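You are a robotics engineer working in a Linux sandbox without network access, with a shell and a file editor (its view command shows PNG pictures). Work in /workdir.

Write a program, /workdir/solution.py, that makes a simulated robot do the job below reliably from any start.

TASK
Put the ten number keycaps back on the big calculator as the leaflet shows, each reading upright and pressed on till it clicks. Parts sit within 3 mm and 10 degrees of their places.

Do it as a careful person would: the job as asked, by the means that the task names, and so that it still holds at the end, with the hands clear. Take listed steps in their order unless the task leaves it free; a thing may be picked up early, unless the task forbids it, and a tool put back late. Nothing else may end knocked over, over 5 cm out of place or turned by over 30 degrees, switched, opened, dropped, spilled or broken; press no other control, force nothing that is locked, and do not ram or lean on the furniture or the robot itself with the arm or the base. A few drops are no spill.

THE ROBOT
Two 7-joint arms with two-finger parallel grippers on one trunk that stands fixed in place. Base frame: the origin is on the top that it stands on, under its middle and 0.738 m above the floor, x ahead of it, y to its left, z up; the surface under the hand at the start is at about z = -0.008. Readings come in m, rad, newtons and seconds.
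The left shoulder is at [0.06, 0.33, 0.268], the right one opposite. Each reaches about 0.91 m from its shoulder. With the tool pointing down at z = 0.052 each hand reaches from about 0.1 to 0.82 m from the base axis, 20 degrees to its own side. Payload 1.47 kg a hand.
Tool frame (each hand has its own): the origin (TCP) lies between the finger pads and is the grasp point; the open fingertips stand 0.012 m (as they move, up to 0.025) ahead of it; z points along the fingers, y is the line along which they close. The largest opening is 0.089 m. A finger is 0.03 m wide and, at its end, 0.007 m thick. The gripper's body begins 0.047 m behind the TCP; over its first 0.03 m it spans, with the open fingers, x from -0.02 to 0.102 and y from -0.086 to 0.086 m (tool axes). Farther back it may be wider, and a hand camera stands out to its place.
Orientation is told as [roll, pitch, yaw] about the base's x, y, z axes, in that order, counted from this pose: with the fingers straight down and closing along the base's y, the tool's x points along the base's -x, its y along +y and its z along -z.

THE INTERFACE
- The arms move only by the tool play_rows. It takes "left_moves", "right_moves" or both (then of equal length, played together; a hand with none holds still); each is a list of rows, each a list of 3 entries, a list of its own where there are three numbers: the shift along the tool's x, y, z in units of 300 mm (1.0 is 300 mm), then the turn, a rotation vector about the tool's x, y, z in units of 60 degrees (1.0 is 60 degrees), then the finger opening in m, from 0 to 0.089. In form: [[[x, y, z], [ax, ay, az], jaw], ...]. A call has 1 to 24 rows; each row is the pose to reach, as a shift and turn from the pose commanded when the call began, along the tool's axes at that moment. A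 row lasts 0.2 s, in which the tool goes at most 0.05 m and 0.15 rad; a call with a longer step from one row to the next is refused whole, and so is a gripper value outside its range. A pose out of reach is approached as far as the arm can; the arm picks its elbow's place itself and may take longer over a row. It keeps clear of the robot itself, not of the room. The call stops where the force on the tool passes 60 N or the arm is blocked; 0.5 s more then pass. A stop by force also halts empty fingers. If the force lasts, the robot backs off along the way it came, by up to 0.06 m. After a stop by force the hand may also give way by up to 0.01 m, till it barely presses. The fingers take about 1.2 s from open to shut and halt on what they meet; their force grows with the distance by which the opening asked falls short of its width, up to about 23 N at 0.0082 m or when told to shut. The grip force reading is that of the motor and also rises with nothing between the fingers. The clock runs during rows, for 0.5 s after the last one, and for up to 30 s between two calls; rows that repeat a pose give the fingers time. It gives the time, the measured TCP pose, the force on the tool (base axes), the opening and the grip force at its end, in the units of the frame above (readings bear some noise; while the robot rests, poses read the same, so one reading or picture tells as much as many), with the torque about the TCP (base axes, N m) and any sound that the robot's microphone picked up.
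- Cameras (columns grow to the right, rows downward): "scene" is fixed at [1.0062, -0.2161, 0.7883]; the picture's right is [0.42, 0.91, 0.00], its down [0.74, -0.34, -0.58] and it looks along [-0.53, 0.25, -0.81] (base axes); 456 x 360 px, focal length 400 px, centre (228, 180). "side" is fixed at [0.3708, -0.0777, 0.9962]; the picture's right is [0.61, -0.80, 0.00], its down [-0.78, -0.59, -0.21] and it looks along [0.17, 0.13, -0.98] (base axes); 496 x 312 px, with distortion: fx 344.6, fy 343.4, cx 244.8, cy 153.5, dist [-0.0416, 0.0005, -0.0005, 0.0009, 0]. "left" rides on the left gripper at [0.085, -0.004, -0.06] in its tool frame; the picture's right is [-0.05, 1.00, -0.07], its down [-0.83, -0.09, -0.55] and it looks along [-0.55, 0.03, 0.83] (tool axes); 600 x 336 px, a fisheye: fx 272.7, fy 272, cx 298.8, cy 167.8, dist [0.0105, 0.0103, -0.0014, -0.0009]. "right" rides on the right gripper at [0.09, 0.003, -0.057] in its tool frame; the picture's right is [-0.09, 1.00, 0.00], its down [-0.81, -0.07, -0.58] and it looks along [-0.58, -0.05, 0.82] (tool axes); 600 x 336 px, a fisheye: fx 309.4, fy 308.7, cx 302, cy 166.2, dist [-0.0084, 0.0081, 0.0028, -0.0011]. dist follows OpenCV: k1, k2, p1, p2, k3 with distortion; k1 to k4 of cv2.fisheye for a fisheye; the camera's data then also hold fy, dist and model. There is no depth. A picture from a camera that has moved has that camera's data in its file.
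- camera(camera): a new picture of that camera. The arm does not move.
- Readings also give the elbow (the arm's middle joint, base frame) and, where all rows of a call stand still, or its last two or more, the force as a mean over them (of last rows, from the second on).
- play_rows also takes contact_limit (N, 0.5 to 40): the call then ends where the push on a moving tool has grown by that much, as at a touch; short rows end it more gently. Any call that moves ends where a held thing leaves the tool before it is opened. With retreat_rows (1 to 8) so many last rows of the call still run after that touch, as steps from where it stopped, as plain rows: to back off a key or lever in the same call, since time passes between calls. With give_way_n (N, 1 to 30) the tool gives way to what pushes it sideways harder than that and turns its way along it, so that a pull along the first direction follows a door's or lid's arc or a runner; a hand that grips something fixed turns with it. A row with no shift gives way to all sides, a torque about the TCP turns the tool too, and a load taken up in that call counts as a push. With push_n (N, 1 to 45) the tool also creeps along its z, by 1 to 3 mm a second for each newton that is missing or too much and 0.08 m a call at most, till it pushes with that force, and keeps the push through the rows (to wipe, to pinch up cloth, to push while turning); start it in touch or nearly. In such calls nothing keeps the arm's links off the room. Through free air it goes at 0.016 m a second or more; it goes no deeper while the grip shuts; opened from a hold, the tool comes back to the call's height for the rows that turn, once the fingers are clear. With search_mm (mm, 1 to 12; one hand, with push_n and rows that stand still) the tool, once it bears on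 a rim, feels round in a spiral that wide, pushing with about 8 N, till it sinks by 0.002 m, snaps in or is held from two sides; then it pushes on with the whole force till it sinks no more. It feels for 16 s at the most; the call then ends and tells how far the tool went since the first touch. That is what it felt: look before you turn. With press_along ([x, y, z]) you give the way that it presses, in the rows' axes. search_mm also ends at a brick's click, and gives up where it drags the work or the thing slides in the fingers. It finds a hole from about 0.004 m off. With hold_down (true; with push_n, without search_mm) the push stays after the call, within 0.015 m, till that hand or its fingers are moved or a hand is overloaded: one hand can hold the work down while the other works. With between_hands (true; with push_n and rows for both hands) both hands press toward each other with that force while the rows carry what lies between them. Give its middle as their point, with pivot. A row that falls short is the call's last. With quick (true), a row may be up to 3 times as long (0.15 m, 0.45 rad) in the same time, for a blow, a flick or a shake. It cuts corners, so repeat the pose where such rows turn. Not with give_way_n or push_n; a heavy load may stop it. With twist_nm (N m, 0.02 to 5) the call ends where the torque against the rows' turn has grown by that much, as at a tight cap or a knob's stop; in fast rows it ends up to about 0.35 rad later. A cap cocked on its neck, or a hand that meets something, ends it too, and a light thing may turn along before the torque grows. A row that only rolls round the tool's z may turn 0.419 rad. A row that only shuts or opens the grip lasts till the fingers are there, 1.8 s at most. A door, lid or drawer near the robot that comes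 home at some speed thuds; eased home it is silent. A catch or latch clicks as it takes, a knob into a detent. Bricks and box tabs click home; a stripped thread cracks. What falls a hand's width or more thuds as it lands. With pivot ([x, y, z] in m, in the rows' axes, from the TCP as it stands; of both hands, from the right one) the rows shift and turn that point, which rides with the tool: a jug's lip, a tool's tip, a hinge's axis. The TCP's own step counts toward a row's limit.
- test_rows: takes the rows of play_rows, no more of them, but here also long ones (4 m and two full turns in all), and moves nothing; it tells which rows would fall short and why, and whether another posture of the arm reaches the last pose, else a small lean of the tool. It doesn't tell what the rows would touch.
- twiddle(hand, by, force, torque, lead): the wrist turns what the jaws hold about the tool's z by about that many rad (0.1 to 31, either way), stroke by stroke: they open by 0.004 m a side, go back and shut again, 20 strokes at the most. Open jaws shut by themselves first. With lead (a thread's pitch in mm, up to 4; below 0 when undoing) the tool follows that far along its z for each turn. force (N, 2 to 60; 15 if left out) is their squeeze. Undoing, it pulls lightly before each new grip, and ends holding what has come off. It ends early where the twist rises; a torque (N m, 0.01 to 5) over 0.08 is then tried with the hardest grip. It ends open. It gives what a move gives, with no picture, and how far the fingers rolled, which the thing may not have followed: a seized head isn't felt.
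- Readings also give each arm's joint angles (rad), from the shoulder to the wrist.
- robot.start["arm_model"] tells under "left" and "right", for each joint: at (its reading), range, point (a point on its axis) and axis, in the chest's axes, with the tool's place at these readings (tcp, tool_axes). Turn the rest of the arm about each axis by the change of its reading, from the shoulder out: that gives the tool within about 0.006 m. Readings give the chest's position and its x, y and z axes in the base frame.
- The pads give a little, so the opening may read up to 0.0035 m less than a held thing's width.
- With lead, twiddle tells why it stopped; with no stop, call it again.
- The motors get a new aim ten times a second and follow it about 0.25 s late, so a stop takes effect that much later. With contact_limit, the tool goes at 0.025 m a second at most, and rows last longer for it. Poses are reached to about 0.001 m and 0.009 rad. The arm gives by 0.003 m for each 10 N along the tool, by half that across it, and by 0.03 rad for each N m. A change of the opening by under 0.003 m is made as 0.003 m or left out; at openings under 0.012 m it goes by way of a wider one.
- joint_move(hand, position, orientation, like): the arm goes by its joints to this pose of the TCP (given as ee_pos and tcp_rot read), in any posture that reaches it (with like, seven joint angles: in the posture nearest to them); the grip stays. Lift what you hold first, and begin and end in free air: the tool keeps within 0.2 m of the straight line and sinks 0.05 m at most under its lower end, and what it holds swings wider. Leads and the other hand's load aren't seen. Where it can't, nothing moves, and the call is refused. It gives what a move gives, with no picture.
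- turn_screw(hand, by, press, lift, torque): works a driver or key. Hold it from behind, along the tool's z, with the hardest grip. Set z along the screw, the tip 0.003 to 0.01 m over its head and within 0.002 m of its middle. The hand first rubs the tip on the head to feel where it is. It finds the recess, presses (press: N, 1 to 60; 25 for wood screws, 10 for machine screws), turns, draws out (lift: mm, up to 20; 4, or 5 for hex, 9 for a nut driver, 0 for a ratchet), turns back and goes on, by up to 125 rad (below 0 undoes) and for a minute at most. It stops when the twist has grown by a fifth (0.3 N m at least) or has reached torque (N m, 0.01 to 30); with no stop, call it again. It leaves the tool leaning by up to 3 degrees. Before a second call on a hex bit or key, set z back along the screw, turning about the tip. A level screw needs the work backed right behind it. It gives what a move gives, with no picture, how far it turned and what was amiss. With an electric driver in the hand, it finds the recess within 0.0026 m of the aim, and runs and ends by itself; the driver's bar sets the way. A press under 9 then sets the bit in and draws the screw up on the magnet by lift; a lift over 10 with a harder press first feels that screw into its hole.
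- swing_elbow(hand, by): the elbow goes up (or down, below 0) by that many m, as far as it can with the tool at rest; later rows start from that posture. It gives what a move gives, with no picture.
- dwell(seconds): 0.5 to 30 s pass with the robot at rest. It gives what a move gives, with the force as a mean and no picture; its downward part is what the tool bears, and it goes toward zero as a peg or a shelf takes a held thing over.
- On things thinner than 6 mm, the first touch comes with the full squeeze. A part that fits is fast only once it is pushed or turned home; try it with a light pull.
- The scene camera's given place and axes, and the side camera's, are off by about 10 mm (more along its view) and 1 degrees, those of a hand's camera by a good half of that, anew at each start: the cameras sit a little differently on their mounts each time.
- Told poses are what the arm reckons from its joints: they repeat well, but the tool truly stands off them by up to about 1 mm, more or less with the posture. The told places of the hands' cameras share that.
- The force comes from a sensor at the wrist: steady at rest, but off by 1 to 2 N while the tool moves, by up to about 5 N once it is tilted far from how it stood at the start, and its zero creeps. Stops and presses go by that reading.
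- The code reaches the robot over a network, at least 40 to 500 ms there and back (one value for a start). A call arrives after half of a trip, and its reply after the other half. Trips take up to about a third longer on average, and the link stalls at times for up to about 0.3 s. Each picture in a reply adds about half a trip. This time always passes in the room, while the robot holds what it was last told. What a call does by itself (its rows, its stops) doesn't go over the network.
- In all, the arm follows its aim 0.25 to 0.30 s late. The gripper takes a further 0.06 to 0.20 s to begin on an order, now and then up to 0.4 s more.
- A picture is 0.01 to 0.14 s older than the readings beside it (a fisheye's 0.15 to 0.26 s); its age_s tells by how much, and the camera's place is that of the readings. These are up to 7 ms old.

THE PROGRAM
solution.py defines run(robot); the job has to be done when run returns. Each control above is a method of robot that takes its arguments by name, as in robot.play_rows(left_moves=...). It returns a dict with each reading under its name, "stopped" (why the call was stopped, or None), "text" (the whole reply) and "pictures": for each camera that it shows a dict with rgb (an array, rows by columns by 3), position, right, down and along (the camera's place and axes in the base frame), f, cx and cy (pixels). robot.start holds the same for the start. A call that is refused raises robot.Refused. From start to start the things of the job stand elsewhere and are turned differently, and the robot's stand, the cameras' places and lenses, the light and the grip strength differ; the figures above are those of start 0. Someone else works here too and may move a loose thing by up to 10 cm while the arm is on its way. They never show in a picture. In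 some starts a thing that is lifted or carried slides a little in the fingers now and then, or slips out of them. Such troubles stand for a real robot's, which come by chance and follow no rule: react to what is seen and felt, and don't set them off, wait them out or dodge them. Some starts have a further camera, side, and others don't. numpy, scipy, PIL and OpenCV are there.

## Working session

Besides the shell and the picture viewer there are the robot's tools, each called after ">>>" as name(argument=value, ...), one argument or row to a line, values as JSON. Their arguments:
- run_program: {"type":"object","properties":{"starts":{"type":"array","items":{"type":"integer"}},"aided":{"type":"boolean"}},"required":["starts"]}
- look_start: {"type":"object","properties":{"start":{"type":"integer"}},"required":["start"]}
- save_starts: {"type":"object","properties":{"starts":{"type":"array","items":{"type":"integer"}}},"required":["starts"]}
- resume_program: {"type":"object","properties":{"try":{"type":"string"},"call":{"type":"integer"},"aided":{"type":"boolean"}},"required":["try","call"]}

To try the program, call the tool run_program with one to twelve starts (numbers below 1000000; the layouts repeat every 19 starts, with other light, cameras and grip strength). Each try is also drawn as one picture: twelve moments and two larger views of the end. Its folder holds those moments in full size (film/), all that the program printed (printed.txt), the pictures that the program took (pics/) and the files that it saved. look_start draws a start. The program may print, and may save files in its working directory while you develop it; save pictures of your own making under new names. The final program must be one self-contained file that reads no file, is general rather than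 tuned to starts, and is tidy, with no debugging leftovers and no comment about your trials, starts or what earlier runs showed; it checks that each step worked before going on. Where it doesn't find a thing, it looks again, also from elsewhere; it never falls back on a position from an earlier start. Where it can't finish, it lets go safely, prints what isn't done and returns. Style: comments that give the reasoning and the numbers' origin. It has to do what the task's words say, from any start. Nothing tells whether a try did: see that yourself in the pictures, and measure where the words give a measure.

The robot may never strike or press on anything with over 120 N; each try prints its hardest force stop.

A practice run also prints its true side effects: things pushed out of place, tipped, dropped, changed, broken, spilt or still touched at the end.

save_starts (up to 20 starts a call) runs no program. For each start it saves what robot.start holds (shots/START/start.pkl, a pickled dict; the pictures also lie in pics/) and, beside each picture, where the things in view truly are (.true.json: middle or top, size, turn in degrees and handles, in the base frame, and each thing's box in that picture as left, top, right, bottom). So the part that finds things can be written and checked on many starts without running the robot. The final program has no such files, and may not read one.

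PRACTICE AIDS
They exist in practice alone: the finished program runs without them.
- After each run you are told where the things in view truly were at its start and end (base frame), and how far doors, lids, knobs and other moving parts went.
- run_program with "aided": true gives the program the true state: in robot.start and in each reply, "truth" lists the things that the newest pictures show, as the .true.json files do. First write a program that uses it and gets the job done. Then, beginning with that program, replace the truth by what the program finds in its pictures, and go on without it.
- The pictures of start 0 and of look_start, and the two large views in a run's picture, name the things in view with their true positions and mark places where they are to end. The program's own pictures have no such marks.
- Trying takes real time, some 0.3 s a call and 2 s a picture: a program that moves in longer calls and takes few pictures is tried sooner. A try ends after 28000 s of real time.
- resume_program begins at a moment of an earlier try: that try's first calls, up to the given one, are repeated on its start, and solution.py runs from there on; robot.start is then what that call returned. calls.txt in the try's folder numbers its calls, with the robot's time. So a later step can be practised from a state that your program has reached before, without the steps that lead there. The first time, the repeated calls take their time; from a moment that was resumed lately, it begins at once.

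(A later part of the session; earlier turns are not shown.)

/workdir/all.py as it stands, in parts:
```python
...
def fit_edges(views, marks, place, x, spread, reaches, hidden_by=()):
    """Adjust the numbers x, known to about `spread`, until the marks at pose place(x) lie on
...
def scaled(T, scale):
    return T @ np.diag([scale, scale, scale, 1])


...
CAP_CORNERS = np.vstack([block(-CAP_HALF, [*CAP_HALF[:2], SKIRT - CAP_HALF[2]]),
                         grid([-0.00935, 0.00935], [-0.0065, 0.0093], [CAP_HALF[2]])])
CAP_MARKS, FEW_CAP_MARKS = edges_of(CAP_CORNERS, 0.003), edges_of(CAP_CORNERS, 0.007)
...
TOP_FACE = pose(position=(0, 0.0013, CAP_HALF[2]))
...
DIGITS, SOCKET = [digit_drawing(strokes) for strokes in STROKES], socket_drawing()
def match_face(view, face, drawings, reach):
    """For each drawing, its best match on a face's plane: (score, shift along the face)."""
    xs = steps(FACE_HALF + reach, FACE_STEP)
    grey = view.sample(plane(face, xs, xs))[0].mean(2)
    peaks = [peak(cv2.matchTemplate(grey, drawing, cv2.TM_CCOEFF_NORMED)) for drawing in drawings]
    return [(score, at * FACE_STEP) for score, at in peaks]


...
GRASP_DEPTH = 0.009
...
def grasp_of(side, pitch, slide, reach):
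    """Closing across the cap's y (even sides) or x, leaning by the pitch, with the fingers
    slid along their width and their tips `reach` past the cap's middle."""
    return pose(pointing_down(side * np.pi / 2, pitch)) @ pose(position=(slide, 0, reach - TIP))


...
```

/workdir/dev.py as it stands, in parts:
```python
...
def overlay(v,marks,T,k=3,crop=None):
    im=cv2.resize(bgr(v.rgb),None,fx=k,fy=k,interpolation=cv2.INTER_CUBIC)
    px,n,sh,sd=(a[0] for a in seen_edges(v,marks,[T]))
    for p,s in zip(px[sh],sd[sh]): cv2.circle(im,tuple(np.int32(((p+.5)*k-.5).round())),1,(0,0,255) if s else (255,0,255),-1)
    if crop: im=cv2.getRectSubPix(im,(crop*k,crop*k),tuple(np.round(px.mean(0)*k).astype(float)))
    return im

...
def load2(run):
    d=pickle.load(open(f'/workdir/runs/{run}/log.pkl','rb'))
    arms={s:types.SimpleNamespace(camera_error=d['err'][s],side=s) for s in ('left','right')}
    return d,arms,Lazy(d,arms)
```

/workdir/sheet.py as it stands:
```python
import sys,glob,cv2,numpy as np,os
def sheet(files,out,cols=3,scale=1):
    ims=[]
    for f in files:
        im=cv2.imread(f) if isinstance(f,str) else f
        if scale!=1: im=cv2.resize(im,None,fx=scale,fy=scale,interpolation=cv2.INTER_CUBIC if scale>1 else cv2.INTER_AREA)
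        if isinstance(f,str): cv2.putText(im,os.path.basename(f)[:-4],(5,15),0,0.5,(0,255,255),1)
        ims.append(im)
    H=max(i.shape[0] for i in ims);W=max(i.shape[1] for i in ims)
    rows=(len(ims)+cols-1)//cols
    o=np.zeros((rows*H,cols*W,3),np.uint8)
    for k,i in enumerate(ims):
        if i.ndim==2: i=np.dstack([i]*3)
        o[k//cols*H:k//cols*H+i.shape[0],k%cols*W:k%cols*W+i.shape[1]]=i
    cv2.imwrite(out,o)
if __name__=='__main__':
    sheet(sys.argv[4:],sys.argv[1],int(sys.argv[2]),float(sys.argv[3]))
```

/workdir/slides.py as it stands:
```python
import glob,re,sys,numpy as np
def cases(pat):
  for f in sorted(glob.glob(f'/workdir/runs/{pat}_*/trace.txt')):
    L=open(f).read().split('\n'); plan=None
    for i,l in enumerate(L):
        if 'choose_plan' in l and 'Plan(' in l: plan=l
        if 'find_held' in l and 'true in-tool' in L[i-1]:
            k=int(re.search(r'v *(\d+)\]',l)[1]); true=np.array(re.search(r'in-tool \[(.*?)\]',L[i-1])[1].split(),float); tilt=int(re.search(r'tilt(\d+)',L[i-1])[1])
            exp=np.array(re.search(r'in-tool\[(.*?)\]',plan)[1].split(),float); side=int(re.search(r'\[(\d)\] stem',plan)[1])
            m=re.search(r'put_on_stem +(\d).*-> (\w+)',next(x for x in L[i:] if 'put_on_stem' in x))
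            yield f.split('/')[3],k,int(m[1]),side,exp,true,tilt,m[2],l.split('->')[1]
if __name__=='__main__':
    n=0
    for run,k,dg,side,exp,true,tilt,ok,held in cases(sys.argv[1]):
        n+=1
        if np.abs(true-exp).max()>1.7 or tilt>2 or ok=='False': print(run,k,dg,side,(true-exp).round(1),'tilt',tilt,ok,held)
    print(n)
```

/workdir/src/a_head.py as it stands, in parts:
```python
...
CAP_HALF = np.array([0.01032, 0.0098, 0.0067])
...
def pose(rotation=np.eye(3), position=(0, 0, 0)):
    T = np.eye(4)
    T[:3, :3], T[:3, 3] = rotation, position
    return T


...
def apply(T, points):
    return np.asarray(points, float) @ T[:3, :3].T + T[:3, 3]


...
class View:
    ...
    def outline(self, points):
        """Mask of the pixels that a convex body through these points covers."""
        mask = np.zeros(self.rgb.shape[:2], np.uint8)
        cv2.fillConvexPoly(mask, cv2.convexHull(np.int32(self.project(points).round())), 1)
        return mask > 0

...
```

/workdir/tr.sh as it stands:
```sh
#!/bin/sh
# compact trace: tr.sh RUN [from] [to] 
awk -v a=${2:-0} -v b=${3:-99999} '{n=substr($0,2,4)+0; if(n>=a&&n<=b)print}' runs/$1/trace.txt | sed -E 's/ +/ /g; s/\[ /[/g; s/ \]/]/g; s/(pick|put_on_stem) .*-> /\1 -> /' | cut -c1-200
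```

```bash
cd /workdir && sh tr.sh 024_start43 530 790 | grep -v "transfer\|TRUE\|find_face\|take_stock\|inspect_spot"
```

```text
[531 903s v 86] look left -> view T[112.2 -114.2 60.5]y-43.0 F[1.2 -0.3 -0.4] w34.0 true in-tool [-3.1 0. 63.5] tilt0
[533 909s v 86] touch left [0. -0. -0.02] -> True T[112.3 -115.2 15.3]y-43.0 F[1.1 -0.2 0.3] w34.0
[535 912s v 86] set_jaw left 0 -> None T[112.7 -113.8 19.7]y-42.5 F[1.2 -0.3 -0.3] w20.0
[535 912s v 86] pick -> True 
[537 914s v 87] look left -> view T[112.7 -113.8 19.7]y-42.5 F[1.2 -0.2 -0.4] w20.0 true in-tool [-2.5 -0.1 22.7] tilt0
[537 914s v 87] find_held -> T[-0.1 4.1 22.6]y90.0 
[539 915s v 87] TEXT w: [0.0429, -0.2982, 0.5631] left joints allow a turn about the tool's z of: [4.538, -2.094] chest position: [-0.0001, 0.0001, 0.268] chest axes: [[1.0, 0.0, 0.0], [0.0, 1.0, 0.0]
[539 915s v 87] STOPPED stopped in row 5 (left hand): the held thing left the tool; the commanded pose is now the measured one
[539 917s v 87] carry -> False T[144.6 -82.8 59.8]y-38.4 F[1.4 -0.3 -0.5] w0.0
[539 917s v 87] put_on_stem -> False 
[540 919s v 87] set_jaw left 0.0340 -> None T[144.7 -82.9 59.9]y-38.4 F[1.4 -0.3 -0.4] w34.0
[542 922s v 87] set_jaw left 0.0340 -> None T[142.8 -84. 99.5]y-38.4 F[1.3 0. -0.5] w34.0
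[542 922s v 87] let_go left 0.0340 -> None 
[542 922s v 87] move_cap Cap(2 0.95 sup0.55 m0.75 at[110.4 -112.2 -2.1] tilt0 yaw-133) Plan(3.5 left [3] stem=True open34 in-tool[-3. 0. 22.6] goal[233. 158. 41.] lean0 q7 0.9>0.9) -> False 
[546 928s v 88] look left -> view T[159.7 -29.2 314.6]y-120.1 F[0.2 -0.3 -0.8] w34.0
[550 934s v 89] look left -> view T[148.2 -107.1 66.1]y-149.9 F[-0.3 -0.7 -0.2] w34.0 true in-tool [0.6 -6.9 82.9] tilt0
[555 945s v 90] look left -> view T[129.6 -132.8 78.6]y30.0 F[0.4 0. -0.5] w34.0 true in-tool [4. -6.4 83.2] tilt0
[555 945s v 90] identify [0.112 -0.136 0.003] view -> Cap(2 0.95 sup0.56 m0.76 at[111.8 -135.6 -2.2] tilt0 yaw175) 
[555 945s v 90] sits_on_stem Cap(2 0.95 sup0.56 m0.76 at[111.8 -135.6 -2.2] tilt0 yaw175) 2 -> False 
[555 945s v 90] choose_plan -> Plan(5.0 right [3] stem=True open34 in-tool[3. 0. 22.6] goal[227. 157. 41.] lean0 q7 2.5>1.1) 
[561 962s v 91] look right -> view T[112.3 -132.9 60.3]y-95.3 F[0.6 0.1 0.5] w34.3 true in-tool [3.2 0.1 63.3] tilt0
[562 962s v 91] REACH right hand o row 1 (row 1: the arm would meet the robot's body; short by 0.017 m and 0.0 rad)
[562 964s v 91] pick -> False 
[563 966s v 91] set_jaw right 0.0340 -> None T[112.3 -133. 48.9]y-95.3 F[0.3 0.1 0.4] w34.3
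[565 969s v 91] set_jaw right 0.0340 -> None T[112.6 -133.3 88.7]y-95.3 F[0.7 0.2 0.1] w34.3
[565 969s v 91] let_go right 0.0340 -> None 
[565 969s v 91] move_cap Cap(2 0.95 sup0.56 m0.76 at[111.8 -135.6 -2.2] tilt0 yaw175) Plan(5.0 right [3] stem=True open34 in-tool[3. 0. 22.6] goal[227. 157. 41.] lean0 q7 2.5>1.1) -> False 
[569 974s v 92] look right -> view T[69.8 -154.1 309.]y-0.2 F[0.4 0.3 0.1] w34.3
[573 984s v 93] look right -> view T[161.9 -160.1 62.4]y149.8 F[0.6 0.2 0.1] w34.3
[578 992s v 94] look right -> view T[115. -122.8 82.5]y-119.9 F[0.8 0.4 0.2] w34.3
[578 992s v 94] identify [0.112 -0.137 0.003] view -> Cap(2 0.97 sup0.66 m0.88 at[111.8 -135.7 -2.4] tilt0 yaw175) 
[578 992s v 94] sits_on_stem Cap(2 0.97 sup0.66 m0.88 at[111.8 -135.7 -2.4] tilt0 yaw175) 2 -> False 
[578 992s v 94] choose_plan -> Plan(5.6 left [2] stem=True open34 in-tool[0. -0. 22.6] goal[230. 158. 41.] lean0 q7 -1.8>-0.7) 
[584 1006s v 95] look left -> view T[111.2 -135.5 60.4]y174.6 F[0.8 -0.4 -0.3] w34.0 true in-tool [-0.6 -0.3 63.4] tilt0
[586 1012s v 95] touch left [0. 0. -0.02] -> True T[112. -135.8 15.2]y175.7 F[0.7 -0.6 0.1] w34.0
[588 1016s v 95] set_jaw left 0 -> None T[111.5 -135.9 20.1]y175.4 F[0.8 -0.3 -0.3] w19.2
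[588 1016s v 95] pick -> True 
[590 1017s v 96] look left -> view T[111.5 -135.9 20.1]y175.4 F[0.8 -0.3 -0.1] w19.2 true in-tool [-0.5 -0.1 23.1] tilt0
[590 1017s v 96] find_held -> T[-0.1 0.2 22.6]y-0.0 
[593 1025s v 96] carry -> True T[230.6 157.3 60.5]y-83.7 F[0.7 -0.6 -0.3] w19.2
[595 1026s v 97] look left -> view T[230.4 157.4 60.3]y-83.8 F[0.7 -0.5 -0.4] w19.2 true in-tool [-0.6 0.4 23.3] tilt0
[595 1026s v 97] find_held -> T[0.6 0.1 22.6]y-0.0 
[595 1026s v 97] track_keypad view -> True T[256.2 161.1 -8.4]y-83.6 share 0.91
[597 1030s v 97] touch left [-0. -0. -0.009] 6 -> False T[230.3 157.5 42.7]y-83.8 F[1.1 -0.2 -0.3] w19.2
[598 1031s v 97] set_jaw left 0.0217 -> None T[230.4 157.5 42.9]y-83.7 F[1.1 -0.4 0.2] w20.8
[600 1035s v 97] set_jaw left 0.0340 -> None T[230.1 157.6 83.7]y-83.8 F[0.8 -0.7 -0.5] w34.3
[600 1035s v 97] let_go left 0.0217 -> None 
[600 1035s v 97] put_on_stem -> True 
[600 1035s v 97] move_cap Cap(2 0.97 sup0.66 m0.88 at[111.8 -135.7 -2.4] tilt0 yaw175) Plan(5.6 left [2] stem=True open34 in-tool[0. -0. 22.6] goal[230. 158. 41.] lean0 q7 -1.8>-0.7) -> True 
[602 1036s v 98] look left -> view T[230.1 157.6 83.7]y-83.8 F[0.9 -0.6 -0.5] w34.3 true in-tool [-0.5 -0.3 64.7] tilt0
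[602 1036s v 98] track_keypad view -> True T[256.3 161.3 -8.4]y-83.6 share 0.90
[602 1036s v 98] sits_on_stem Cap(2 0.96 sup0.64 m0.81 at[229.7 158.2 18.8] tilt3 yaw-83) 2 -> True 
[602 1036s v 98] shows_on_stem view 2 -> True 
[603 1039s v 98] set_jaw left 0 -> None T[230.1 157.6 83.6]y-83.8 F[0.8 -0.5 -0.4] w0.0
[605 1043s v 98] touch left [-0. -0. -0.013] -> True T[229.7 158. 49.5]y-83.8 F[0.7 -0.4 0.4] w0.0
[605 1043s v 98] touch_place left 2 0.0342 -> 0.0010 
[606 1043s v 98] T[229.7 158. 49.5]y-83.8 F[0.7 -0.4 0.4] w0.0
[607 1044s v 98] T[230.2 157.6 49.3]y-83.8 F[-0.9 1.2 7.9] w0.0
[608 1046s v 98] HEARD snap
[608 1046s v 98] T[230.1 157.7 49.1]y-83.7 F[-2.1 2.3 15.7] w0.0
[609 1047s v 98] T[229.9 157.9 48.1]y-83.7 F[-3. 2.5 19.] w0.0
[610 1050s v 98] press left 2 -> True 
[610 1050s v 98] fit 2 -> True 
[610 1050s v 98] sits_on_stem Cap(1 0.96 sup0.69 m0.89 at[385.6 357. 1.8] tilt0 yaw101) 1 -> False 
[610 1050s v 98] choose_plan -> Plan(5.1 left [1] stem=True open34 in-tool[6. -0. 22.6] goal[233. 187. 41.] lean0 q7 0.1>-1.8) 
[615 1058s v 99] look left -> view T[379.4 356.3 64.3]y10.9 F[0.9 -0.2 -0.8] w34.0 true in-tool [6.5 0.6 63.3] tilt0
[617 1064s v 99] touch left [0. -0. -0.02] -> True T[379.9 356.4 19.3]y12.4 F[1. -0.5 -0.3] w34.0
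[619 1067s v 99] set_jaw left 0 -> None T[380. 356.1 23.7]y12.4 F[0.8 -0.3 -0.8] w20.0
[619 1067s v 99] pick -> True 
[621 1068s v100] look left -> view T[380. 356.1 23.7]y12.4 F[0.8 -0.3 -0.6] w20.0 true in-tool [7.2 -0.5 21.7] tilt0
[621 1068s v100] find_held -> T[-0.2 5.4 22.6]y-90.0 
[624 1078s v100] carry -> True T[232. 186.3 72.7]y-173.8 F[0.8 -0.3 -0.8] w20.0
[626 1079s v101] look left -> view T[231.9 186.2 72.6]y-173.7 F[0.7 -0.3 -0.6] w20.0 true in-tool [7. -0.5 22.6] tilt0
[626 1079s v101] find_held -> T[-0.1 6.1 22.6]y-90.0 
[626 1079s v101] track_keypad view -> True T[256.4 161. -8.4]y-83.6 share 0.94
[628 1084s v101] touch left [-0. -0. -0.009] 6 -> False T[233.2 186.2 43.8]y-173.7 F[1. -0.5 0.6] w20.0
[629 1085s v101] set_jaw left 0.0225 -> None T[233. 186.2 43.6]y-173.7 F[0.6 -0.8 0.1] w21.6
[631 1089s v101] set_jaw left 0.0340 -> None T[232.6 186.6 83.5]y-173.7 F[0.7 -0.7 -1.] w34.0
[631 1089s v101] let_go left 0.0225 -> None 
[631 1089s v101] put_on_stem -> True 
[631 1089s v101] move_cap Cap(1 0.96 sup0.69 m0.89 at[385.6 357. 1.8] tilt0 yaw101) Plan(5.1 left [1] stem=True open34 in-tool[6. -0. 22.6] goal[233. 187. 41.] lean0 q7 0.1>-1.8) -> True 
[633 1090s v102] look left -> view T[232.6 186.6 83.5]y-173.7 F[0.6 -0.7 -0.8] w34.0 true in-tool [5.8 0. 64.5] tilt0
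[633 1090s v102] track_keypad view -> True T[256.5 161.3 -8.4]y-83.6 share 0.87
[633 1090s v102] sits_on_stem Cap(1 0.97 sup0.78 m0.94 at[226.8 185.8 19.5] tilt3 yaw-83) 1 -> True 
[633 1090s v102] shows_on_stem view 1 -> True 
[634 1092s v102] set_jaw left 0 -> None T[232.7 186.6 83.4]y-173.7 F[0.5 -0.7 -1.] w0.0
[636 1097s v102] touch left [-0. -0. -0.013] -> True T[227.2 185.4 49.3]y-173.7 F[0.8 -0.4 0.3] w0.0
[636 1097s v102] touch_place left 1 0.0342 -> 0.0008 
[637 1097s v102] T[227.2 185.4 49.3]y-173.7 F[0.8 -0.4 0.3] w0.0
[638 1098s v102] HEARD snap
[638 1098s v102] T[227.5 185.5 49.]y-173.8 F[-4. -0.5 8.5] w0.0
[639 1100s v102] T[226.8 185.3 48.1]y-173.8 F[-0.5 4.2 13.4] w0.0
[640 1102s v102] press left 1 -> True 
[640 1102s v102] fit 1 -> True 
[640 1102s v102] sits_on_stem Cap(0 0.95 sup0.71 m0.91 at[207.9 521.1 2.3] tilt0 yaw-84) 0 -> False 
[640 1102s v102] choose_plan -> Plan(3.8 left [0] stem=True open34 in-tool[-0. 0. 22.6] goal[200. 183. 41.] lean0 q7 0.8>2.0) 
[645 1111s v103] look left -> view T[207.8 521.1 65.5]y95.9 F[1. -0.1 -0.4] w34.0 true in-tool [-0.4 1.4 64.5] tilt0
[647 1117s v103] touch left [-0. -0. -0.02] -> True T[208.7 521.9 19.3]y95.4 F[0.8 -0.3 0.1] w34.0
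[649 1120s v103] set_jaw left 0 -> None T[209. 522.1 23.8]y95.4 F[1. -0.1 -0.7] w18.9
[649 1120s v103] pick -> True 
[651 1121s v104] look left -> view T[209. 522.1 23.8]y95.5 F[0.7 -0.1 -0.9] w18.9 true in-tool [-0.1 0.1 22.8] tilt0
[651 1121s v104] find_held -> T[-1.3 0.2 22.6]y180.0 
[654 1129s v104] carry -> True T[200.3 182.4 60.2]y96.5 F[1.1 0. -0.4] w18.9
[656 1131s v105] look left -> view T[200.6 182.5 60.2]y96.6 F[1. 0.1 -0.6] w18.9 true in-tool [-0.5 0.3 22.2] tilt0
[656 1131s v105] find_held -> T[-0.9 0.1 22.6]y180.0 
[656 1131s v105] track_keypad view -> True T[256.2 161.2 -8.4]y-83.5 share 0.83
[658 1132s v105] REACH left hand ou row 5 (row 5: the arm would meet the robot's body; short by 0.004 m and 0.0 rad)
[658 1134s v105] touch left [-0. -0. -0.009] 6 -> False T[200.7 183.8 48.6]y96.6 F[1.2 -0.2 -0.7] w18.9
[659 1134s v105] T[200.7 183.8 48.6]y96.6 F[1.2 -0.2 -0.7] w18.9
[660 1136s v105] T[200.7 183.7 48.6]y96.6 F[1. -0.2 -0.8] w18.9
[661 1137s v105] T[200.7 183.7 48.6]y96.6 F[1. -0.1 -0.7] w18.9
[662 1138s v105] T[200.7 183.7 48.6]y96.6 F[1.1 -0.2 -0.7] w18.9
[663 1140s v105] T[200.7 183.7 48.6]y96.6 F[1. -0.1 -0.8] w18.9
[664 1141s v105] T[200.7 183.7 48.6]y96.6 F[1. -0.1 -0.8] w18.9
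[667 1145s v105] REACH left hand ou row 3 (row 3: the arm would meet the robot's body; short by 0.004 m and 0.0 rad)
[667 1146s v105] touch left [-0. -0. -0.009] 6 -> False T[199.3 185.9 58.3]y96.6 F[1. -0.2 -0.8] w18.9
[668 1146s v105] T[199.3 185.9 58.3]y96.6 F[1. -0.2 -0.8] w18.9
[669 1148s v105] T[199.3 185.9 58.3]y96.6 F[1. -0.2 -0.9] w18.9
[670 1149s v105] T[199.3 185.9 58.3]y96.6 F[1.1 -0.2 -0.8] w18.9
[671 1150s v105] T[199.3 185.9 58.3]y96.6 F[1. -0.1 -0.7] w18.9
[672 1152s v105] T[199.3 185.9 58.3]y96.6 F[1. -0.1 -0.7] w18.9
[673 1153s v105] T[199.3 185.9 58.3]y96.6 F[1. -0.2 -0.7] w18.9
[676 1159s v105] touch left [-0. -0. -0.009] 6 -> False T[199.9 180.4 49.4]y96.5 F[0.7 0.1 -0.4] w18.9
[677 1159s v105] T[199.9 180.4 49.4]y96.5 F[0.7 0.1 -0.4] w18.9
[678 1161s v105] T[199.8 180.4 47.3]y96.5 F[0.9 0. -0.4] w18.9
[679 1162s v105] T[200.2 180.2 46.7]y96.5 F[-0.2 0.9 3.] w18.9
[680 1164s v105] T[200.6 179.7 46.7]y96.5 F[0.1 1.4 7.9] w18.9
[681 1165s v105] T[201.2 179.2 46.7]y96.5 F[-2.2 0.8 12.8] w18.9
[683 1168s v105] put_on_stem -> False 
[686 1175s v105] carry -> True T[208.8 522.1 63.9]y95.4 F[1. 0.1 -0.6] w18.9
[688 1179s v105] touch left [-0. -0. -0.008] -> True T[209.9 521.8 23.8]y95.5 F[0.4 0.2 -0.7] w18.9
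[689 1181s v105] set_jaw left 0.0340 -> None T[210. 521.9 23.8]y95.5 F[0.5 0.2 -0.5] w34.3
[691 1184s v105] set_jaw left 0.0340 -> None T[209.7 521.4 63.5]y95.5 F[0.6 0.2 -0.4] w34.3
[691 1184s v105] let_go left 0.0340 -> None 
[691 1184s v105] lay_down left T[209. 522.1 23.8]y95.4 [-0.922 -0.262 0.014 3.047 -0.002 0.358 0.761] T[0. 0. 22.6]y180.0 0.0340 -> True 
[691 1184s v105] move_cap Cap(0 0.95 sup0.71 m0.91 at[207.9 521.1 2.3] tilt0 yaw-84) Plan(3.8 left [0] stem=True open34 in-tool[-0. 0. 22.6] goal[200. 183. 41.] lean0 q7 0.8>2.0) -> False 
[695 1189s v106] look left -> view T[227.6 471.1 314.7]y90.0 F[0.9 0.1 -0.2] w34.3
[699 1195s v107] look left -> view T[237.2 486.6 69.8]y120.1 F[0. 0.1 -0.2] w34.3 true in-tool [-1.5 -6.6 81.3] tilt0
[704 1202s v108] look left -> view T[213.1 527. 83.8]y180.0 F[0.6 0.4 -0.4] w34.3 true in-tool [2.9 -6.2 82.8] tilt0
[704 1202s v108] identify [0.21 0.521 0.006] view -> Cap(0 0.96 sup0.72 m0.92 at[209.7 521.5 2.1] tilt0 yaw-84) 
[704 1202s v108] sits_on_stem Cap(0 0.96 sup0.72 m0.92 at[209.7 521.5 2.1] tilt0 yaw-84) 0 -> False 
[704 1202s v108] choose_plan -> Plan(3.9 left [2] stem=True open34 in-tool[0. -0. 22.6] goal[200. 183. 41.] lean0 q7 -2.4>-0.1) 
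[709 1214s v109] look left -> view T[209.1 521.2 65.2]y-84.1 F[0.4 0.5 -0.6] w34.3 true in-tool [0.1 -0.9 64.2] tilt0
[711 1220s v109] touch left [-0. 0. -0.02] -> True T[210.2 522.5 19.6]y-84.6 F[0.3 0.7 -0.4] w34.3
[713 1223s v109] set_jaw left 0 -> None T[209.2 521. 24.2]y-84.7 F[0.4 0.6 -0.7] w18.9
[713 1223s v109] pick -> True 
[715 1224s v110] look left -> view T[209.2 521. 24.2]y-84.7 F[0.2 0.6 -0.8] w18.9 true in-tool [-0.8 0.2 23.2] tilt0
[715 1224s v110] find_held -> T[0.8 0.1 22.6]y-0.0 
[718 1232s v110] carry -> True T[200.1 183.3 60.6]y-83.6 F[0.5 0.6 -0.4] w18.9
[720 1234s v111] look left -> view T[200.3 183.5 60.6]y-83.6 F[0.5 0.6 -0.4] w18.9 true in-tool [-0.6 0.2 22.6] tilt1
[720 1234s v111] find_held -> T[0.7 0.1 22.6]y-0.0 
[720 1234s v111] track_keypad view -> True T[256. 160.8 -8.4]y-83.6 share 0.83
[722 1237s v111] touch left [-0. -0. -0.009] 6 -> True T[200.3 181.9 45.2]y-83.6 F[0.4 0.5 -0.1] w18.9
[723 1237s v111] T[200.3 181.9 45.2]y-83.6 F[0.4 0.5 -0.1] w18.9
[724 1239s v111] T[199.7 181.7 42.7]y-83.6 F[1.4 2.7 -0.4] w18.9
[725 1242s v111] set_jaw left 0.0214 -> None T[199.2 181. 43.8]y-83.6 F[0.6 0.2 -0.3] w21.3
[727 1245s v111] set_jaw left 0.0340 -> None T[199.4 181.4 84.4]y-83.6 F[0.4 0.3 -0.9] w34.3
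[727 1245s v111] let_go left 0.0214 -> None 
[727 1245s v111] put_on_stem -> True 
[727 1245s v111] move_cap Cap(0 0.96 sup0.72 m0.92 at[209.7 521.5 2.1] tilt0 yaw-84) Plan(3.9 left [2] stem=True open34 in-tool[0. -0. 22.6] goal[200. 183. 41.] lean0 q7 -2.4>-0.1) -> True 
[729 1247s v112] look left -> view T[199.4 181.5 84.4]y-83.6 F[0.4 0.4 -0.6] w34.3 true in-tool [-0.4 -0.7 65.4] tilt0
[729 1247s v112] track_keypad view -> True T[256.2 160.4 -8.4]y-83.6 share 0.81
[729 1247s v112] sits_on_stem Cap(0 0.96 sup0.65 m0.81 at[199.9 182. 19.9] tilt2 yaw-84) 0 -> True 
[729 1247s v112] shows_on_stem view 0 -> True 
[730 1249s v112] set_jaw left 0 -> None T[199.4 181.4 84.4]y-83.6 F[0.4 0.3 -0.7] w0.0
[732 1253s v112] touch left [-0. -0. -0.013] -> True T[199.9 181.2 49.4]y-83.6 F[0.8 0.5 -0.1] w0.0
[732 1253s v112] touch_place left 0 0.0342 -> 0.0009 
[733 1253s v112] T[199.9 181.2 49.4]y-83.6 F[0.8 0.5 -0.1] w0.0
[734 1255s v112] T[200.4 181. 49.2]y-83.5 F[-0.9 3.7 8.3] w0.0
[735 1256s v112] REACH left hand ou row 1 (row 1: the arm would meet the robot's body; short by 0.003 m and 0.0 rad)
[735 1256s v112] T[200.6 181. 49.1]y-83.6 F[-1.3 4.1 11.5] w0.0
[736 1257s v112] T[200.6 181. 49.1]y-83.6 F[-1.2 4.2 11.4] w0.0
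[737 1260s v112] press left 0 -> False 
[742 1270s v113] look right -> view T[244.5 96.2 144.3]y90.1 F[0.9 0.5 0.1] w34.3
[742 1270s v113] track_keypad view -> True T[256.4 160.8 -8.3]y-83.7 share 0.97
[742 1270s v113] changed_spots -> ([0.199 0.184 0.025],[0.278 0.15 0.025],[0.265 0.174 0.025],[0.249 0.146 0.025]) 
[746 1275s v114] look right -> view T[203.7 128. 83.]y90.2 F[0.9 0.5 0.2] w34.3 true in-tool [-11.1 26.4 71.6] tilt0
[752 1288s v115] look left -> view T[185.5 173.3 100.3]y-120.0 F[0.9 0.7 -0.4] w34.0 true in-tool [5.9 -8. 82.4] tilt0
[752 1288s v115] identify [0.199 0.184 0.024] view -> Cap(0 0.96 sup0.74 m0.94 at[199.8 182.6 19.5] tilt0 yaw-83) 
[752 1288s v115] search_calculator -> None 
[752 1288s v115] sits_on_stem Cap(0 0.96 sup0.74 m0.94 at[199.8 182.6 19.5] tilt0 yaw-83) 0 -> True 
[756 1298s v115] go_over 0 -> right 
[758 1299s v116] look right -> view T[200.6 182. 88.4]y-174.0 F[0.5 0.4 0.5] w34.3 true in-tool [0.3 -0.1 69.4] tilt0
[758 1299s v116] track_keypad view -> True T[256. 161.4 -8.3]y-83.8 share 0.92
[758 1299s v116] sits_on_stem Cap(0 0.96 sup0.80 m0.95 at[199.8 182.9 20.] tilt3 yaw-83) 0 -> True 
[758 1299s v116] shows_on_stem view 0 -> True 
[759 1302s v116] set_jaw right 0 -> None T[200.6 182. 88.3]y-173.7 F[0.7 0.4 0.1] w0.0
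[761 1306s v116] touch right [-0. -0. -0.013] -> True T[199.8 182.9 49.8]y-173.7 F[0.9 0.6 0.9] w0.0
[761 1306s v116] touch_place right 0 0.0342 -> 0.0013 
[762 1306s v116] T[199.8 182.9 49.8]y-173.7 F[0.9 0.6 0.9] w0.0
[763 1308s v116] T[199.9 183.5 49.5]y-173.7 F[0. -2.2 6.2] w0.0
[764 1309s v116] HEARD snap
[764 1309s v116] T[200. 183.5 49.4]y-173.7 F[-0.5 -3.1 10.8] w0.0
[765 1311s v116] T[199.8 183.1 48.1]y-173.7 F[-0.8 -4.2 14.5] w0.0
[766 1313s v116] press right 0 -> True 
[766 1313s v116] fit 0 -> True 
[771 1320s v117] look right -> view T[291.4 79. 106.9]y89.9 F[0.6 0.9 -0.1] w34.0
[771 1320s v117] track_keypad view -> True T[256.7 160.6 -8.3]y-83.8 share 1.00
[771 1320s v117] sits_on_stem Cap(9 0.91 sup0.74 m0.92 at[286.3 135.9 20.7] tilt3 yaw-83) 9 -> True 
[771 1320s v117] shows_on_stem view 9 -> True 
[771 1320s v117] sits_on_stem Cap(8 0.97 sup0.75 m0.95 at[283.2 163.5 19.6] tilt3 yaw-85) 8 -> True 
[771 1320s v117] shows_on_stem view 8 -> True 
[771 1320s v117] sits_on_stem Cap(7 0.97 sup0.70 m0.90 at[280.2 191. 19.4] tilt2 yaw-84) 7 -> True 
[771 1320s v117] shows_on_stem view 7 -> True 
[771 1320s v117] sits_on_stem Cap(6 0.95 sup0.64 m0.84 at[259.8 133.1 20.] tilt3 yaw-84) 6 -> True 
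[771 1320s v117] shows_on_stem view 6 -> True 
[771 1320s v117] sits_on_stem Cap(5 0.97 sup0.59 m0.79 at[256.7 160.6 19.4] tilt1 yaw-84) 5 -> True 
[771 1320s v117] shows_on_stem view 5 -> True 
[771 1320s v117] sits_on_stem Cap(4 0.97 sup0.64 m0.84 at[253.7 188.2 19.2] tilt2 yaw-83) 4 -> True 
[771 1320s v117] shows_on_stem view 4 -> True 
[771 1320s v117] sits_on_stem Cap(3 0.97 sup0.56 m0.76 at[233.2 130.2 19.3] tilt3 yaw-85) 3 -> True 
[771 1320s v117] shows_on_stem view 3 -> True 
[771 1320s v117] sits_on_stem Cap(2 0.97 sup0.52 m0.72 at[230.1 157.7 19.] tilt3 yaw-84) 2 -> True 
[771 1320s v117] shows_on_stem view 2 -> True 
[771 1320s v117] sits_on_stem Cap(1 0.97 sup0.59 m0.78 at[227.1 185.3 19.] tilt1 yaw-84) 1 -> True 
[771 1320s v117] shows_on_stem view 1 -> True 
[771 1320s v117] sits_on_stem Cap(0 0.96 sup0.57 m0.74 at[200.6 182.4 18.7] tilt1 yaw-84) 0 -> True 
[771 1320s v117] shows_on_stem view 0 -> True 
[771 1320s v117] check_keys -> None 
[771 1320s v117] do -> None 
```

```bash
cd /workdir && sh tr.sh 024_start6 | grep -E "calibrate |touch |touch_place|identify|TRUE|track_keypad" | cut -c1-130 | head -90; python - <<'E'
from dev import *
d,arms,vs=load2('024_start6'); print(d['err'],d['desk']['table'],d['desk']['scale']); print([(t[0][:3,3],t[1:]) for t in d['desk']['trays']]); print([t for t in d['start']['truth'] if 'number' not in t['name']])
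E
```

```text
[36 64s v 9] calibrate -> (T[311.9 91.7 -5.]y-103.4,1.0287,0.9642) 
[41 78s v 9] touch left [-0. -0. -0.013] -> True T[312.2 91.6 47.7]y76.5 F[0.5 0. 0.7] w0.0
[41 78s v 9] touch_place left 5 0.0275 -> 0.0005 
[43 82s v 9] calibrate -> (T[311.9 91.6 -4.5]y-103.4,1.0285,0.9634) 
[45 84s v 10] track_keypad view -> True T[311.8 91.7 -4.5]y-103.4 share 1.00
[71 124s v 16] calibrate -> (T[311.2 91.4 -3.7]y-103.0,1.0252,0.9428) 
[76 136s v 16] touch right [-0. -0. -0.013] -> True T[311.5 91.2 49.3]y77.1 F[-0.3 0.6 0.4] w0.0
[76 136s v 16] touch_place right 5 0.0275 -> 0.0009 
[78 140s v 16] calibrate -> (T[311.1 91.2 -2.8]y-103.2,1.0237,0.9419) 
[80 142s v 17] track_keypad view -> True T[311.4 91.4 -2.8]y-103.1 share 0.95
[94 168s v 20] identify [0.408 0.358 0.012] view -> Cap(6 0.94 sup0.63 m0.82 at[408.5 357.5 6.1] tilt0 yaw-129) 
[94 168s v 20] TRUE [409. 357. 7.] tilt 0 yaw -130.0 point off [-1. 1. 5.] 
[104 181s v 22] identify [0.341 0.416 0.012] view -> Cap(9 0.94 sup0.61 m0.81 at[341.1 416.2 6.2] tilt0 yaw-143) 
[104 181s v 22] TRUE [342. 416. 7.] tilt 0 yaw -143.0 point off [-1. 0. 5.] 
[114 193s v 24] identify [0.464 0.233 0.012] view -> Cap(1 0.93 sup0.57 m0.76 at[465.3 231.5 5.5] tilt0 yaw75) 
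[114 193s v 24] TRUE [466. 231. 7.] tilt 0 yaw 75.0 point off [-2. 2. 5.] 
[124 205s v 26] identify [0.319 0.293 0.012] view -> Cap(4 0.97 sup0.63 m0.84 at[320. 291.8 6.4] tilt0 yaw33) 
[124 205s v 26] TRUE [320. 291. 7.] tilt 0 yaw 34.0 point off [-1. 2. 5.] 
[134 217s v 28] identify [0.387 0.431 0.012] view -> Cap(0 0.97 sup0.64 m0.85 at[387.8 430.4 6.] tilt0 yaw24) 
[134 217s v 28] TRUE [388. 430. 7.] tilt 0 yaw 25.0 point off [-1. 1. 5.] 
[148 238s v 31] identify [0.317 -0.217 0.012] view -> Cap(8 0.93 sup0.52 m0.72 at[317. -216.9 9.] tilt0 yaw-76) 
[148 238s v 31] TRUE [318. -217. 7.] tilt 0 yaw -76.0 point off [-1. -0. 5.] 
[158 251s v 33] identify [0.206 -0.201 0.012] view -> Cap(2 0.93 sup0.65 m0.84 at[206.7 -201.6 8.] tilt0 yaw3) 
[158 251s v 33] TRUE [207. -201. 7.] tilt 0 yaw 4.0 point off [-1. 0. 5.] 
[168 267s v 35] identify [0.236 -0.256 0.012] view -> Cap(3 0.97 sup0.53 m0.74 at[236.6 -255.4 7.7] tilt0 yaw162) 
[168 267s v 35] TRUE [237. -255. 7.] tilt 0 yaw 162.0 point off [-1. -1. 5.] 
[185 295s v 39] identify [0.239 -0.072 0.012] view -> Cap(7 0.97 sup0.67 m0.88 at[239.4 -72.2 4.3] tilt0 yaw-150) 
[185 295s v 39] TRUE [239. -73. 7.] tilt 0 yaw -150.0 point off [-0. 1. 5.] 
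[190 305s v 40] track_keypad view -> True T[311.1 91.1 -2.8]y-103.1 share 1.00
[194 313s v 41] track_keypad view -> True T[311.9 92.2 -4.5]y-103.4 share 1.00
[197 316s v 42] track_keypad view -> True T[312.2 91.5 -4.5]y-103.4 share 1.00
[201 324s v 43] track_keypad view -> True T[311.2 91.2 -2.8]y-103.3 share 0.97
[213 339s v 46] identify [0.367 -0.09 0.012] view -> Cap(5 0.96 sup0.61 m0.82 at[367.2 -90.3 8.7] tilt0 yaw-72) 
[213 339s v 46] TRUE [368. -90. 7.] tilt 0 yaw -72.0 point off [-1. 0. 5.] 
[221 356s v 47] touch left [-0. 0. -0.021] -> True T[341.1 415.9 24.]y37.0 F[0.3 -0.2 0.4] w34.0
[230 369s v 49] track_keypad view -> True T[311.8 91.3 -4.5]y-103.3 share 0.84
[232 372s v 49] touch left [-0. -0. -0.009] 6 -> False T[333.2 55.7 48.6]y77.0 F[0.4 0.1 -0.1] w20.0
[237 378s v 50] track_keypad view -> True T[312.1 90.9 -4.5]y-103.4 share 0.92
[240 384s v 50] touch left [-0. -0. -0.013] -> True T[332.6 55.3 56.]y77.0 F[0.7 0. 0.1] w0.0
[240 384s v 50] touch_place left 9 0.0342 -> 0.0015 
[254 410s v 51] touch right [-0. -0. -0.021] -> True T[317.3 -217. 25.2]y104.3 F[0.2 0.1 -0.1] w34.0
[263 423s v 53] track_keypad view -> True T[311.3 91.4 -2.8]y-103.1 share 0.93
[265 426s v 53] touch right [-0. -0. -0.009] 6 -> False T[339.3 86.5 50.5]y76.7 F[-0.1 -0.2 -0.7] w20.0
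[270 432s v 54] track_keypad view -> True T[311.5 91.4 -2.8]y-103.1 share 0.95
[273 438s v 54] touch right [-0. -0. -0.013] -> True T[339.7 85.6 57.4]y77.2 F[0.2 0.2 0.3] w0.0
[273 438s v 54] touch_place right 8 0.0342 -> 0.0012 
[296 474s v 57] track_keypad view -> True T[312. 92.3 -4.5]y-103.4 share 0.92
[298 478s v 57] touch left [-0. -0. -0.009] 6 -> False T[347.2 115.4 50.]y76.7 F[0.6 -0.7 0.5] w20.0
[303 483s v 58] track_keypad view -> True T[312.4 92.4 -4.5]y-103.4 share 0.94
[306 490s v 58] touch left [-0. -0. -0.013] -> True T[346.9 114.6 55.7]y76.7 F[0.4 0.1 0.6] w0.0
[306 490s v 58] touch_place left 7 0.0342 -> 0.0012 
[320 514s v 59] touch left [-0. 0. -0.021] -> True T[409.2 357.2 23.6]y-129.6 F[0.3 0. 0.4] w34.0
[329 526s v 61] track_keypad view -> True T[311.8 91.4 -4.5]y-103.5 share 0.90
[331 530s v 61] touch left [-0. -0. -0.009] 6 -> False T[305. 61.7 50.1]y-103.3 F[0.5 2.2 3.4] w20.0
[338 538s v 62] track_keypad view -> True T[311.8 91.3 -4.5]y-103.5 share 0.95
[341 544s v 62] touch left [-0. -0. -0.013] -> True T[305.4 61.8 55.8]y-103.4 F[0.2 -0.2 0.5] w0.0
[341 544s v 62] touch_place left 6 0.0342 -> 0.0013 
[353 562s v 63] touch left [0. -0. -0.021] -> False T[369.1 -91.8 22.9]y-72.3 F[0.5 -0.2 0.3] w34.0
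[369 584s v 66] identify [0.369 -0.088 0.012] view -> Cap(5 0.97 sup0.65 m0.85 at[368.4 -89.6 4.6] tilt0 yaw-72) 
[369 584s v 66] TRUE [368. -90. 7.] tilt 0 yaw -72.0 point off [1. 1. 5.] 
[384 608s v 69] track_keypad view -> True T[311.3 91.5 -2.8]y-103.1 share 0.98
[386 612s v 69] touch right [-0. -0. -0.009] 6 -> False T[313.1 97.9 51.5]y76.7 F[0.4 0.4 -0.2] w20.0
[391 618s v 70] track_keypad view -> True T[311.4 91.4 -2.8]y-103.1 share 0.94
[395 622s v 71] track_keypad view -> True T[311.2 91.1 -2.8]y-103.1 share 0.96
[414 649s v 75] identify [0.315 0.104 0.031] view -> Cap(5 0.93 sup0.61 m0.80 at[313.3 102.2 29.4] tilt26 yaw-101) 
[414 649s v 75] TRUE [314. 102. 28.] tilt 25 yaw -102.0 point off [0. 2. 3.] 
[427 682s v 76] touch left [-0. -0. -0.008] -> True T[369.7 274.9 29.]y60.0 F[0.8 0. 0.] w20.4
[443 705s v 79] identify [0.375 0.286 0.012] view -> Cap(5 0.97 sup0.57 m0.78 at[374.8 285.3 6.] tilt0 yaw-121) 
[443 705s v 79] TRUE [376. 285. 7.] tilt 0 yaw -120.0 point off [-1. 1. 5.] 
[450 717s v 80] touch left [0. -0. -0.021] -> True T[375.5 286.1 23.8]y-32.1 F[0.3 0.2 0.3] w33.6
[458 727s v 82] track_keypad view -> True T[311.6 91.6 -4.5]y-103.5 share 0.91
[460 730s v 82] touch left [-0. -0. -0.009] 6 -> False T[311.6 92.2 49.7]y-13.4 F[0.6 -0.1 -0.1] w21.2
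[465 736s v 83] track_keypad view -> True T[311.8 91.5 -4.5]y-103.5 share 0.94
[468 742s v 83] touch left [-0. -0. -0.013] -> True T[311.9 91.3 55.8]y-13.4 F[0.6 0. 0.5] w0.0
[468 742s v 83] touch_place left 5 0.0342 -> 0.0013 
[480 760s v 84] touch left [0. -0. -0.021] -> True T[320. 291.8 23.9]y34.0 F[0.5 0.1 0.5] w34.0
[489 772s v 86] track_keypad view -> True T[312.1 92.2 -4.5]y-103.3 share 0.87
[491 776s v 86] touch left [-0. -0. -0.009] 6 -> False T[318.5 120.4 49.2]y-103.5 F[0.6 0.4 -0.3] w20.0
[496 782s v 87] track_keypad view -> True T[311.8 92.3 -4.5]y-103.3 share 0.90
[499 788s v 87] touch left [-0. -0. -0.013] -> True T[318.9 121. 55.8]y-103.4 F[0.7 0.2 0.3] w0.0
[499 788s v 87] touch_place left 4 0.0342 -> 0.0013 
[511 809s v 88] touch left [-0. -0. -0.021] -> False T[236.9 -255.9 22.3]y-106.2 F[0.5 0.4 2.4] w34.0
[520 821s v 90] track_keypad view -> True T[312. 91.8 -4.5]y-103.4 share 0.94
[522 825s v 90] touch left [-0. -0. -0.009] 6 -> True T[280.6 69.1 50.3]y-13.4 F[0.3 0.2 0.1] w21.2
[529 834s v 91] track_keypad view -> True T[312.3 91.8 -4.5]y-103.3 share 0.95
[532 840s v 91] touch left [-0. -0. -0.013] -> True T[278.4 69.1 55.7]y-13.4 F[0.7 -0.1 0.] w0.0
[532 840s v 91] touch_place left 3 0.0342 -> 0.0012 
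[544 861s v 92] touch left [-0. -0. -0.021] -> True T[208.1 -202.6 22.5]y-86.5 F[0.6 -0.2 0.1] w34.0
[553 873s v 94] track_keypad view -> True T[311.7 91.7 -4.5]y-103.5 share 0.94
[555 877s v 94] touch left [-0. -0. -0.009] 6 -> False T[281.7 98.8 49.]y166.5 F[3.3 0.2 -0.8] w21.2
{'left': array([ 0.   ,  0.001, -0.014, -0.004,  0.005, -0.005]), 'right': array([ 0.005, -0.002,  0.014,  0.005,  0.007,  0.005])} -0.0027928535923488454 1.0261395227860857
[(array([ 0.411,  0.361, -0.003]), (array([0.134, 0.118]), np.float64(0.003750466186523438), np.float64(0.012322960327148438))), (array([ 0.281, -0.176, -0.003]), (array([0.133, 0.117]), np.float64(0.0037226802368164067), np.float64(0.012231663635253907)))]
[{'name': 'big desk calculator', 'centre': [0.337, 0.086, 0.026], 'size': [0.176, 0.212, 0.059], 'yaw': -103.0, 'tilt': 0, 'foot_top_z': [-0.004, 0.056]}, {'name': 'blue keycap tray', 'centre': [0.411, 0.362, 0.003], 'size': [0.268, 0.237, 0.012], 'yaw': -101.0, 'tilt': 0, 'foot_top_z': [-0.004, 0.009]}, {'name': 'calculator leaflet', 'centre': [0.622, 0.04, 0.129], 'size': [0.42, 0.193, 0.265], 'yaw': -102.0, 'tilt': 0, 'foot_top_z': [-0.004, 0.262]}, {'name': 'brown keycap tray', 'centre': [0.281, -0.178, 0.003], 'size': [0.268, 0.237, 0.012], 'yaw': -98.0, 'tilt': 0, 'foot_top_z': [-0.004, 0.009]}]
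```

```bash
cd /workdir && cat > t26.py <<'E'
from dev import *
from slides import cases
import re
ims=[];devs=[];last=None
for run,k,dg,side,exp,true,tilt,ok,held in cases(sys.argv[1]):
    if run!=last: d,arms,vs=load2(run); last=run
    G=grasp_of(side,0,-exp[0]/1000,GRASP_DEPTH-CAP_HALF[2]); v=vs[k-1]; sc=d['desk']['scale']
    v.valid[v.outline(apply(v.tool @ np.linalg.inv(G), CAP_CORNERS * 1.3))] = 1
    place=lambda x: scaled(v.tool @ pose(position=[*x, 0]) @ np.linalg.inv(G), sc)
    s0, at = match_face(v, place([0, 0]) @ TOP_FACE, [DIGITS[dg]], 0.007)[0]
    x, _ = fit_edges([v], CAP_MARKS, place, [at @ G[:2, 0], 0], [0.0003, 0.0002], (3, 2))
    scores = np.array([s for s, _ in match_face(v, place(x) @ TOP_FACE, DIGITS, 0.0016)])
    devs.append([x[0]*1000,x[1]*1000,scores[dg],scores[dg]-np.delete(scores,dg).max(),s0,1000*at@G[:2,1]])
    if 'None' in held or abs(x[0])>0.0025 or scores[dg]<.55:
        print(run,k,dg,side,np.round(devs[-1],2),scores.argmax(),true-exp)
        im=overlay(v,CAP_MARKS,place(x),2,120); cv2.putText(im,f'{run[9:]} {k}',(5,20),0,.6,(0,255,255),2); ims.append(im)
print(np.percentile(devs,[0,1,10,50,90,99,100],axis=0))
while len(ims)%6: ims.append(ims[0]*0)
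cv2.imwrite('v/a.png',np.vstack([np.hstack(ims[k:k+6]) for k in range(0,len(ims),6)]))
E
python t26.py 024
```

```text
024_start35 63 5 3 [-3.84  0.02  0.83  0.22  0.83 -0.04] 5 [-0.4 -0.  -2.4]
024_start37 46 8 0 [-0.9   0.16  0.45  0.06  0.44 -0.26] 8 [-1.3 -0.6 -0.2]
024_start39 83 1 2 [-0.85 -0.15  0.54  0.09  0.54  0.21] 1 [ 0.   0.1 -0.1]
024_start40 91 2 3 [-1.3   0.16  0.52  0.08  0.52  0.23] 2 [ 0.2 -0.7 -0.1]
024_start41 70 4 2 [ 0.16  0.07  0.35 -0.08  0.35  0.37] 7 [-0.2 -0.1  0.1]
024_start41 74 3 2 [ 0.26 -0.06  0.48  0.05  0.47  0.24] 3 [ 0.9 -0.7 -0.1]
024_start42 65 4 0 [-1.03 -0.05  0.55  0.11  0.54  0.24] 4 [-1.1  0.5  0.3]
024_start42 73 3 1 [ 0.35 -0.05  0.41  0.06  0.41  0.13] 3 [ 0.4 -0.7  0. ]
024_start42 89 1 0 [1.12 0.03 0.52 0.05 0.52 0.38] 1 [ 0.7 -0.1  0.4]
024_start42 93 0 2 [-0.83  0.14  0.44  0.    0.44  0.21] 0 [ 0.7 -0.3  0. ]
024_start43 65 5 0 [-0.1  -0.38  0.57 -0.02  0.57 -0.25] 6 [ 0.1 -0.3  0.9]
024_start43 77 3 3 [ 0.19 -0.06  0.47 -0.02  0.47 -0.52] 8 [0.4 0.1 1. ]
024_start43 83 3 1 [0.71 0.25 0.52 0.02 0.51 0.24] 3 [1.  0.3 0.8]
024_start48 51 9 2 [-2.6  -0.07  0.79  0.16  0.8   0.14] 9 [ 0.2 -0.2 -0.8]
024_start48 72 4 2 [-0.5  -0.03  0.42 -0.03  0.43  0.28] 7 [-0.  -0.9  0.6]
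024_start48 90 1 2 [-2.04 -0.07  0.46  0.01  0.47  0.08] 1 [-0.5 -0.4 -0.6]
024_start48 98 0 2 [-0.93 -0.02  0.48  0.03  0.48  0.25] 0 [ 0.1 -0.1  0.2]
024_start49 70 2 1 [-6.47 -0.05  0.91  0.25  0.91 -0.12] 2 [ 0.3  0.3 -4.3]
024_start51 46 8 0 [ 0.18 -0.06  0.54 -0.01  0.54 -0.18] 6 [0.2 0.4 0.4]
024_start51 58 5 3 [-0.6   0.12  0.37  0.09  0.38 -0.13] 5 [ 0.1 -0.3  0.4]
024_start6 52 8 0 [-2.74 -0.36  0.73  0.03  0.72 -0.61] 8 [-1.4  0.7  0.1]
024_start6 68 5 0 [-6.11 -0.04  0.6   0.09  0.6  -0.57] 5 [-1.   0.7 -2.7]
024_start6 69 5 0 [-6.27 -0.05  0.75  0.13  0.76 -0.64] 5 [-0.3  0.8 -2.5]
024_start6 89 3 3 [-3.81 -0.05  0.9   0.17  0.88 -0.54] 3 [-1.5 -0.  -3.6]
024_start6 90 3 3 [-4.27  0.    0.85  0.14  0.88 -0.46] 3 [-1.8  0.4 -3.2]
[[-6.47  -0.38   0.346 -0.079  0.346 -0.703]
 [-5.079 -0.356  0.417 -0.017  0.419 -0.652]
 [-1.792 -0.197  0.592  0.062  0.591 -0.384]
 [-0.437 -0.005  0.769  0.161  0.766  0.05 ]
 [ 0.76   0.174  0.886  0.248  0.887  0.406]
 [ 2.106  0.374  0.921  0.309  0.917  0.813]
 [ 2.272  0.506  0.929  0.326  0.937  0.93 ]]
```

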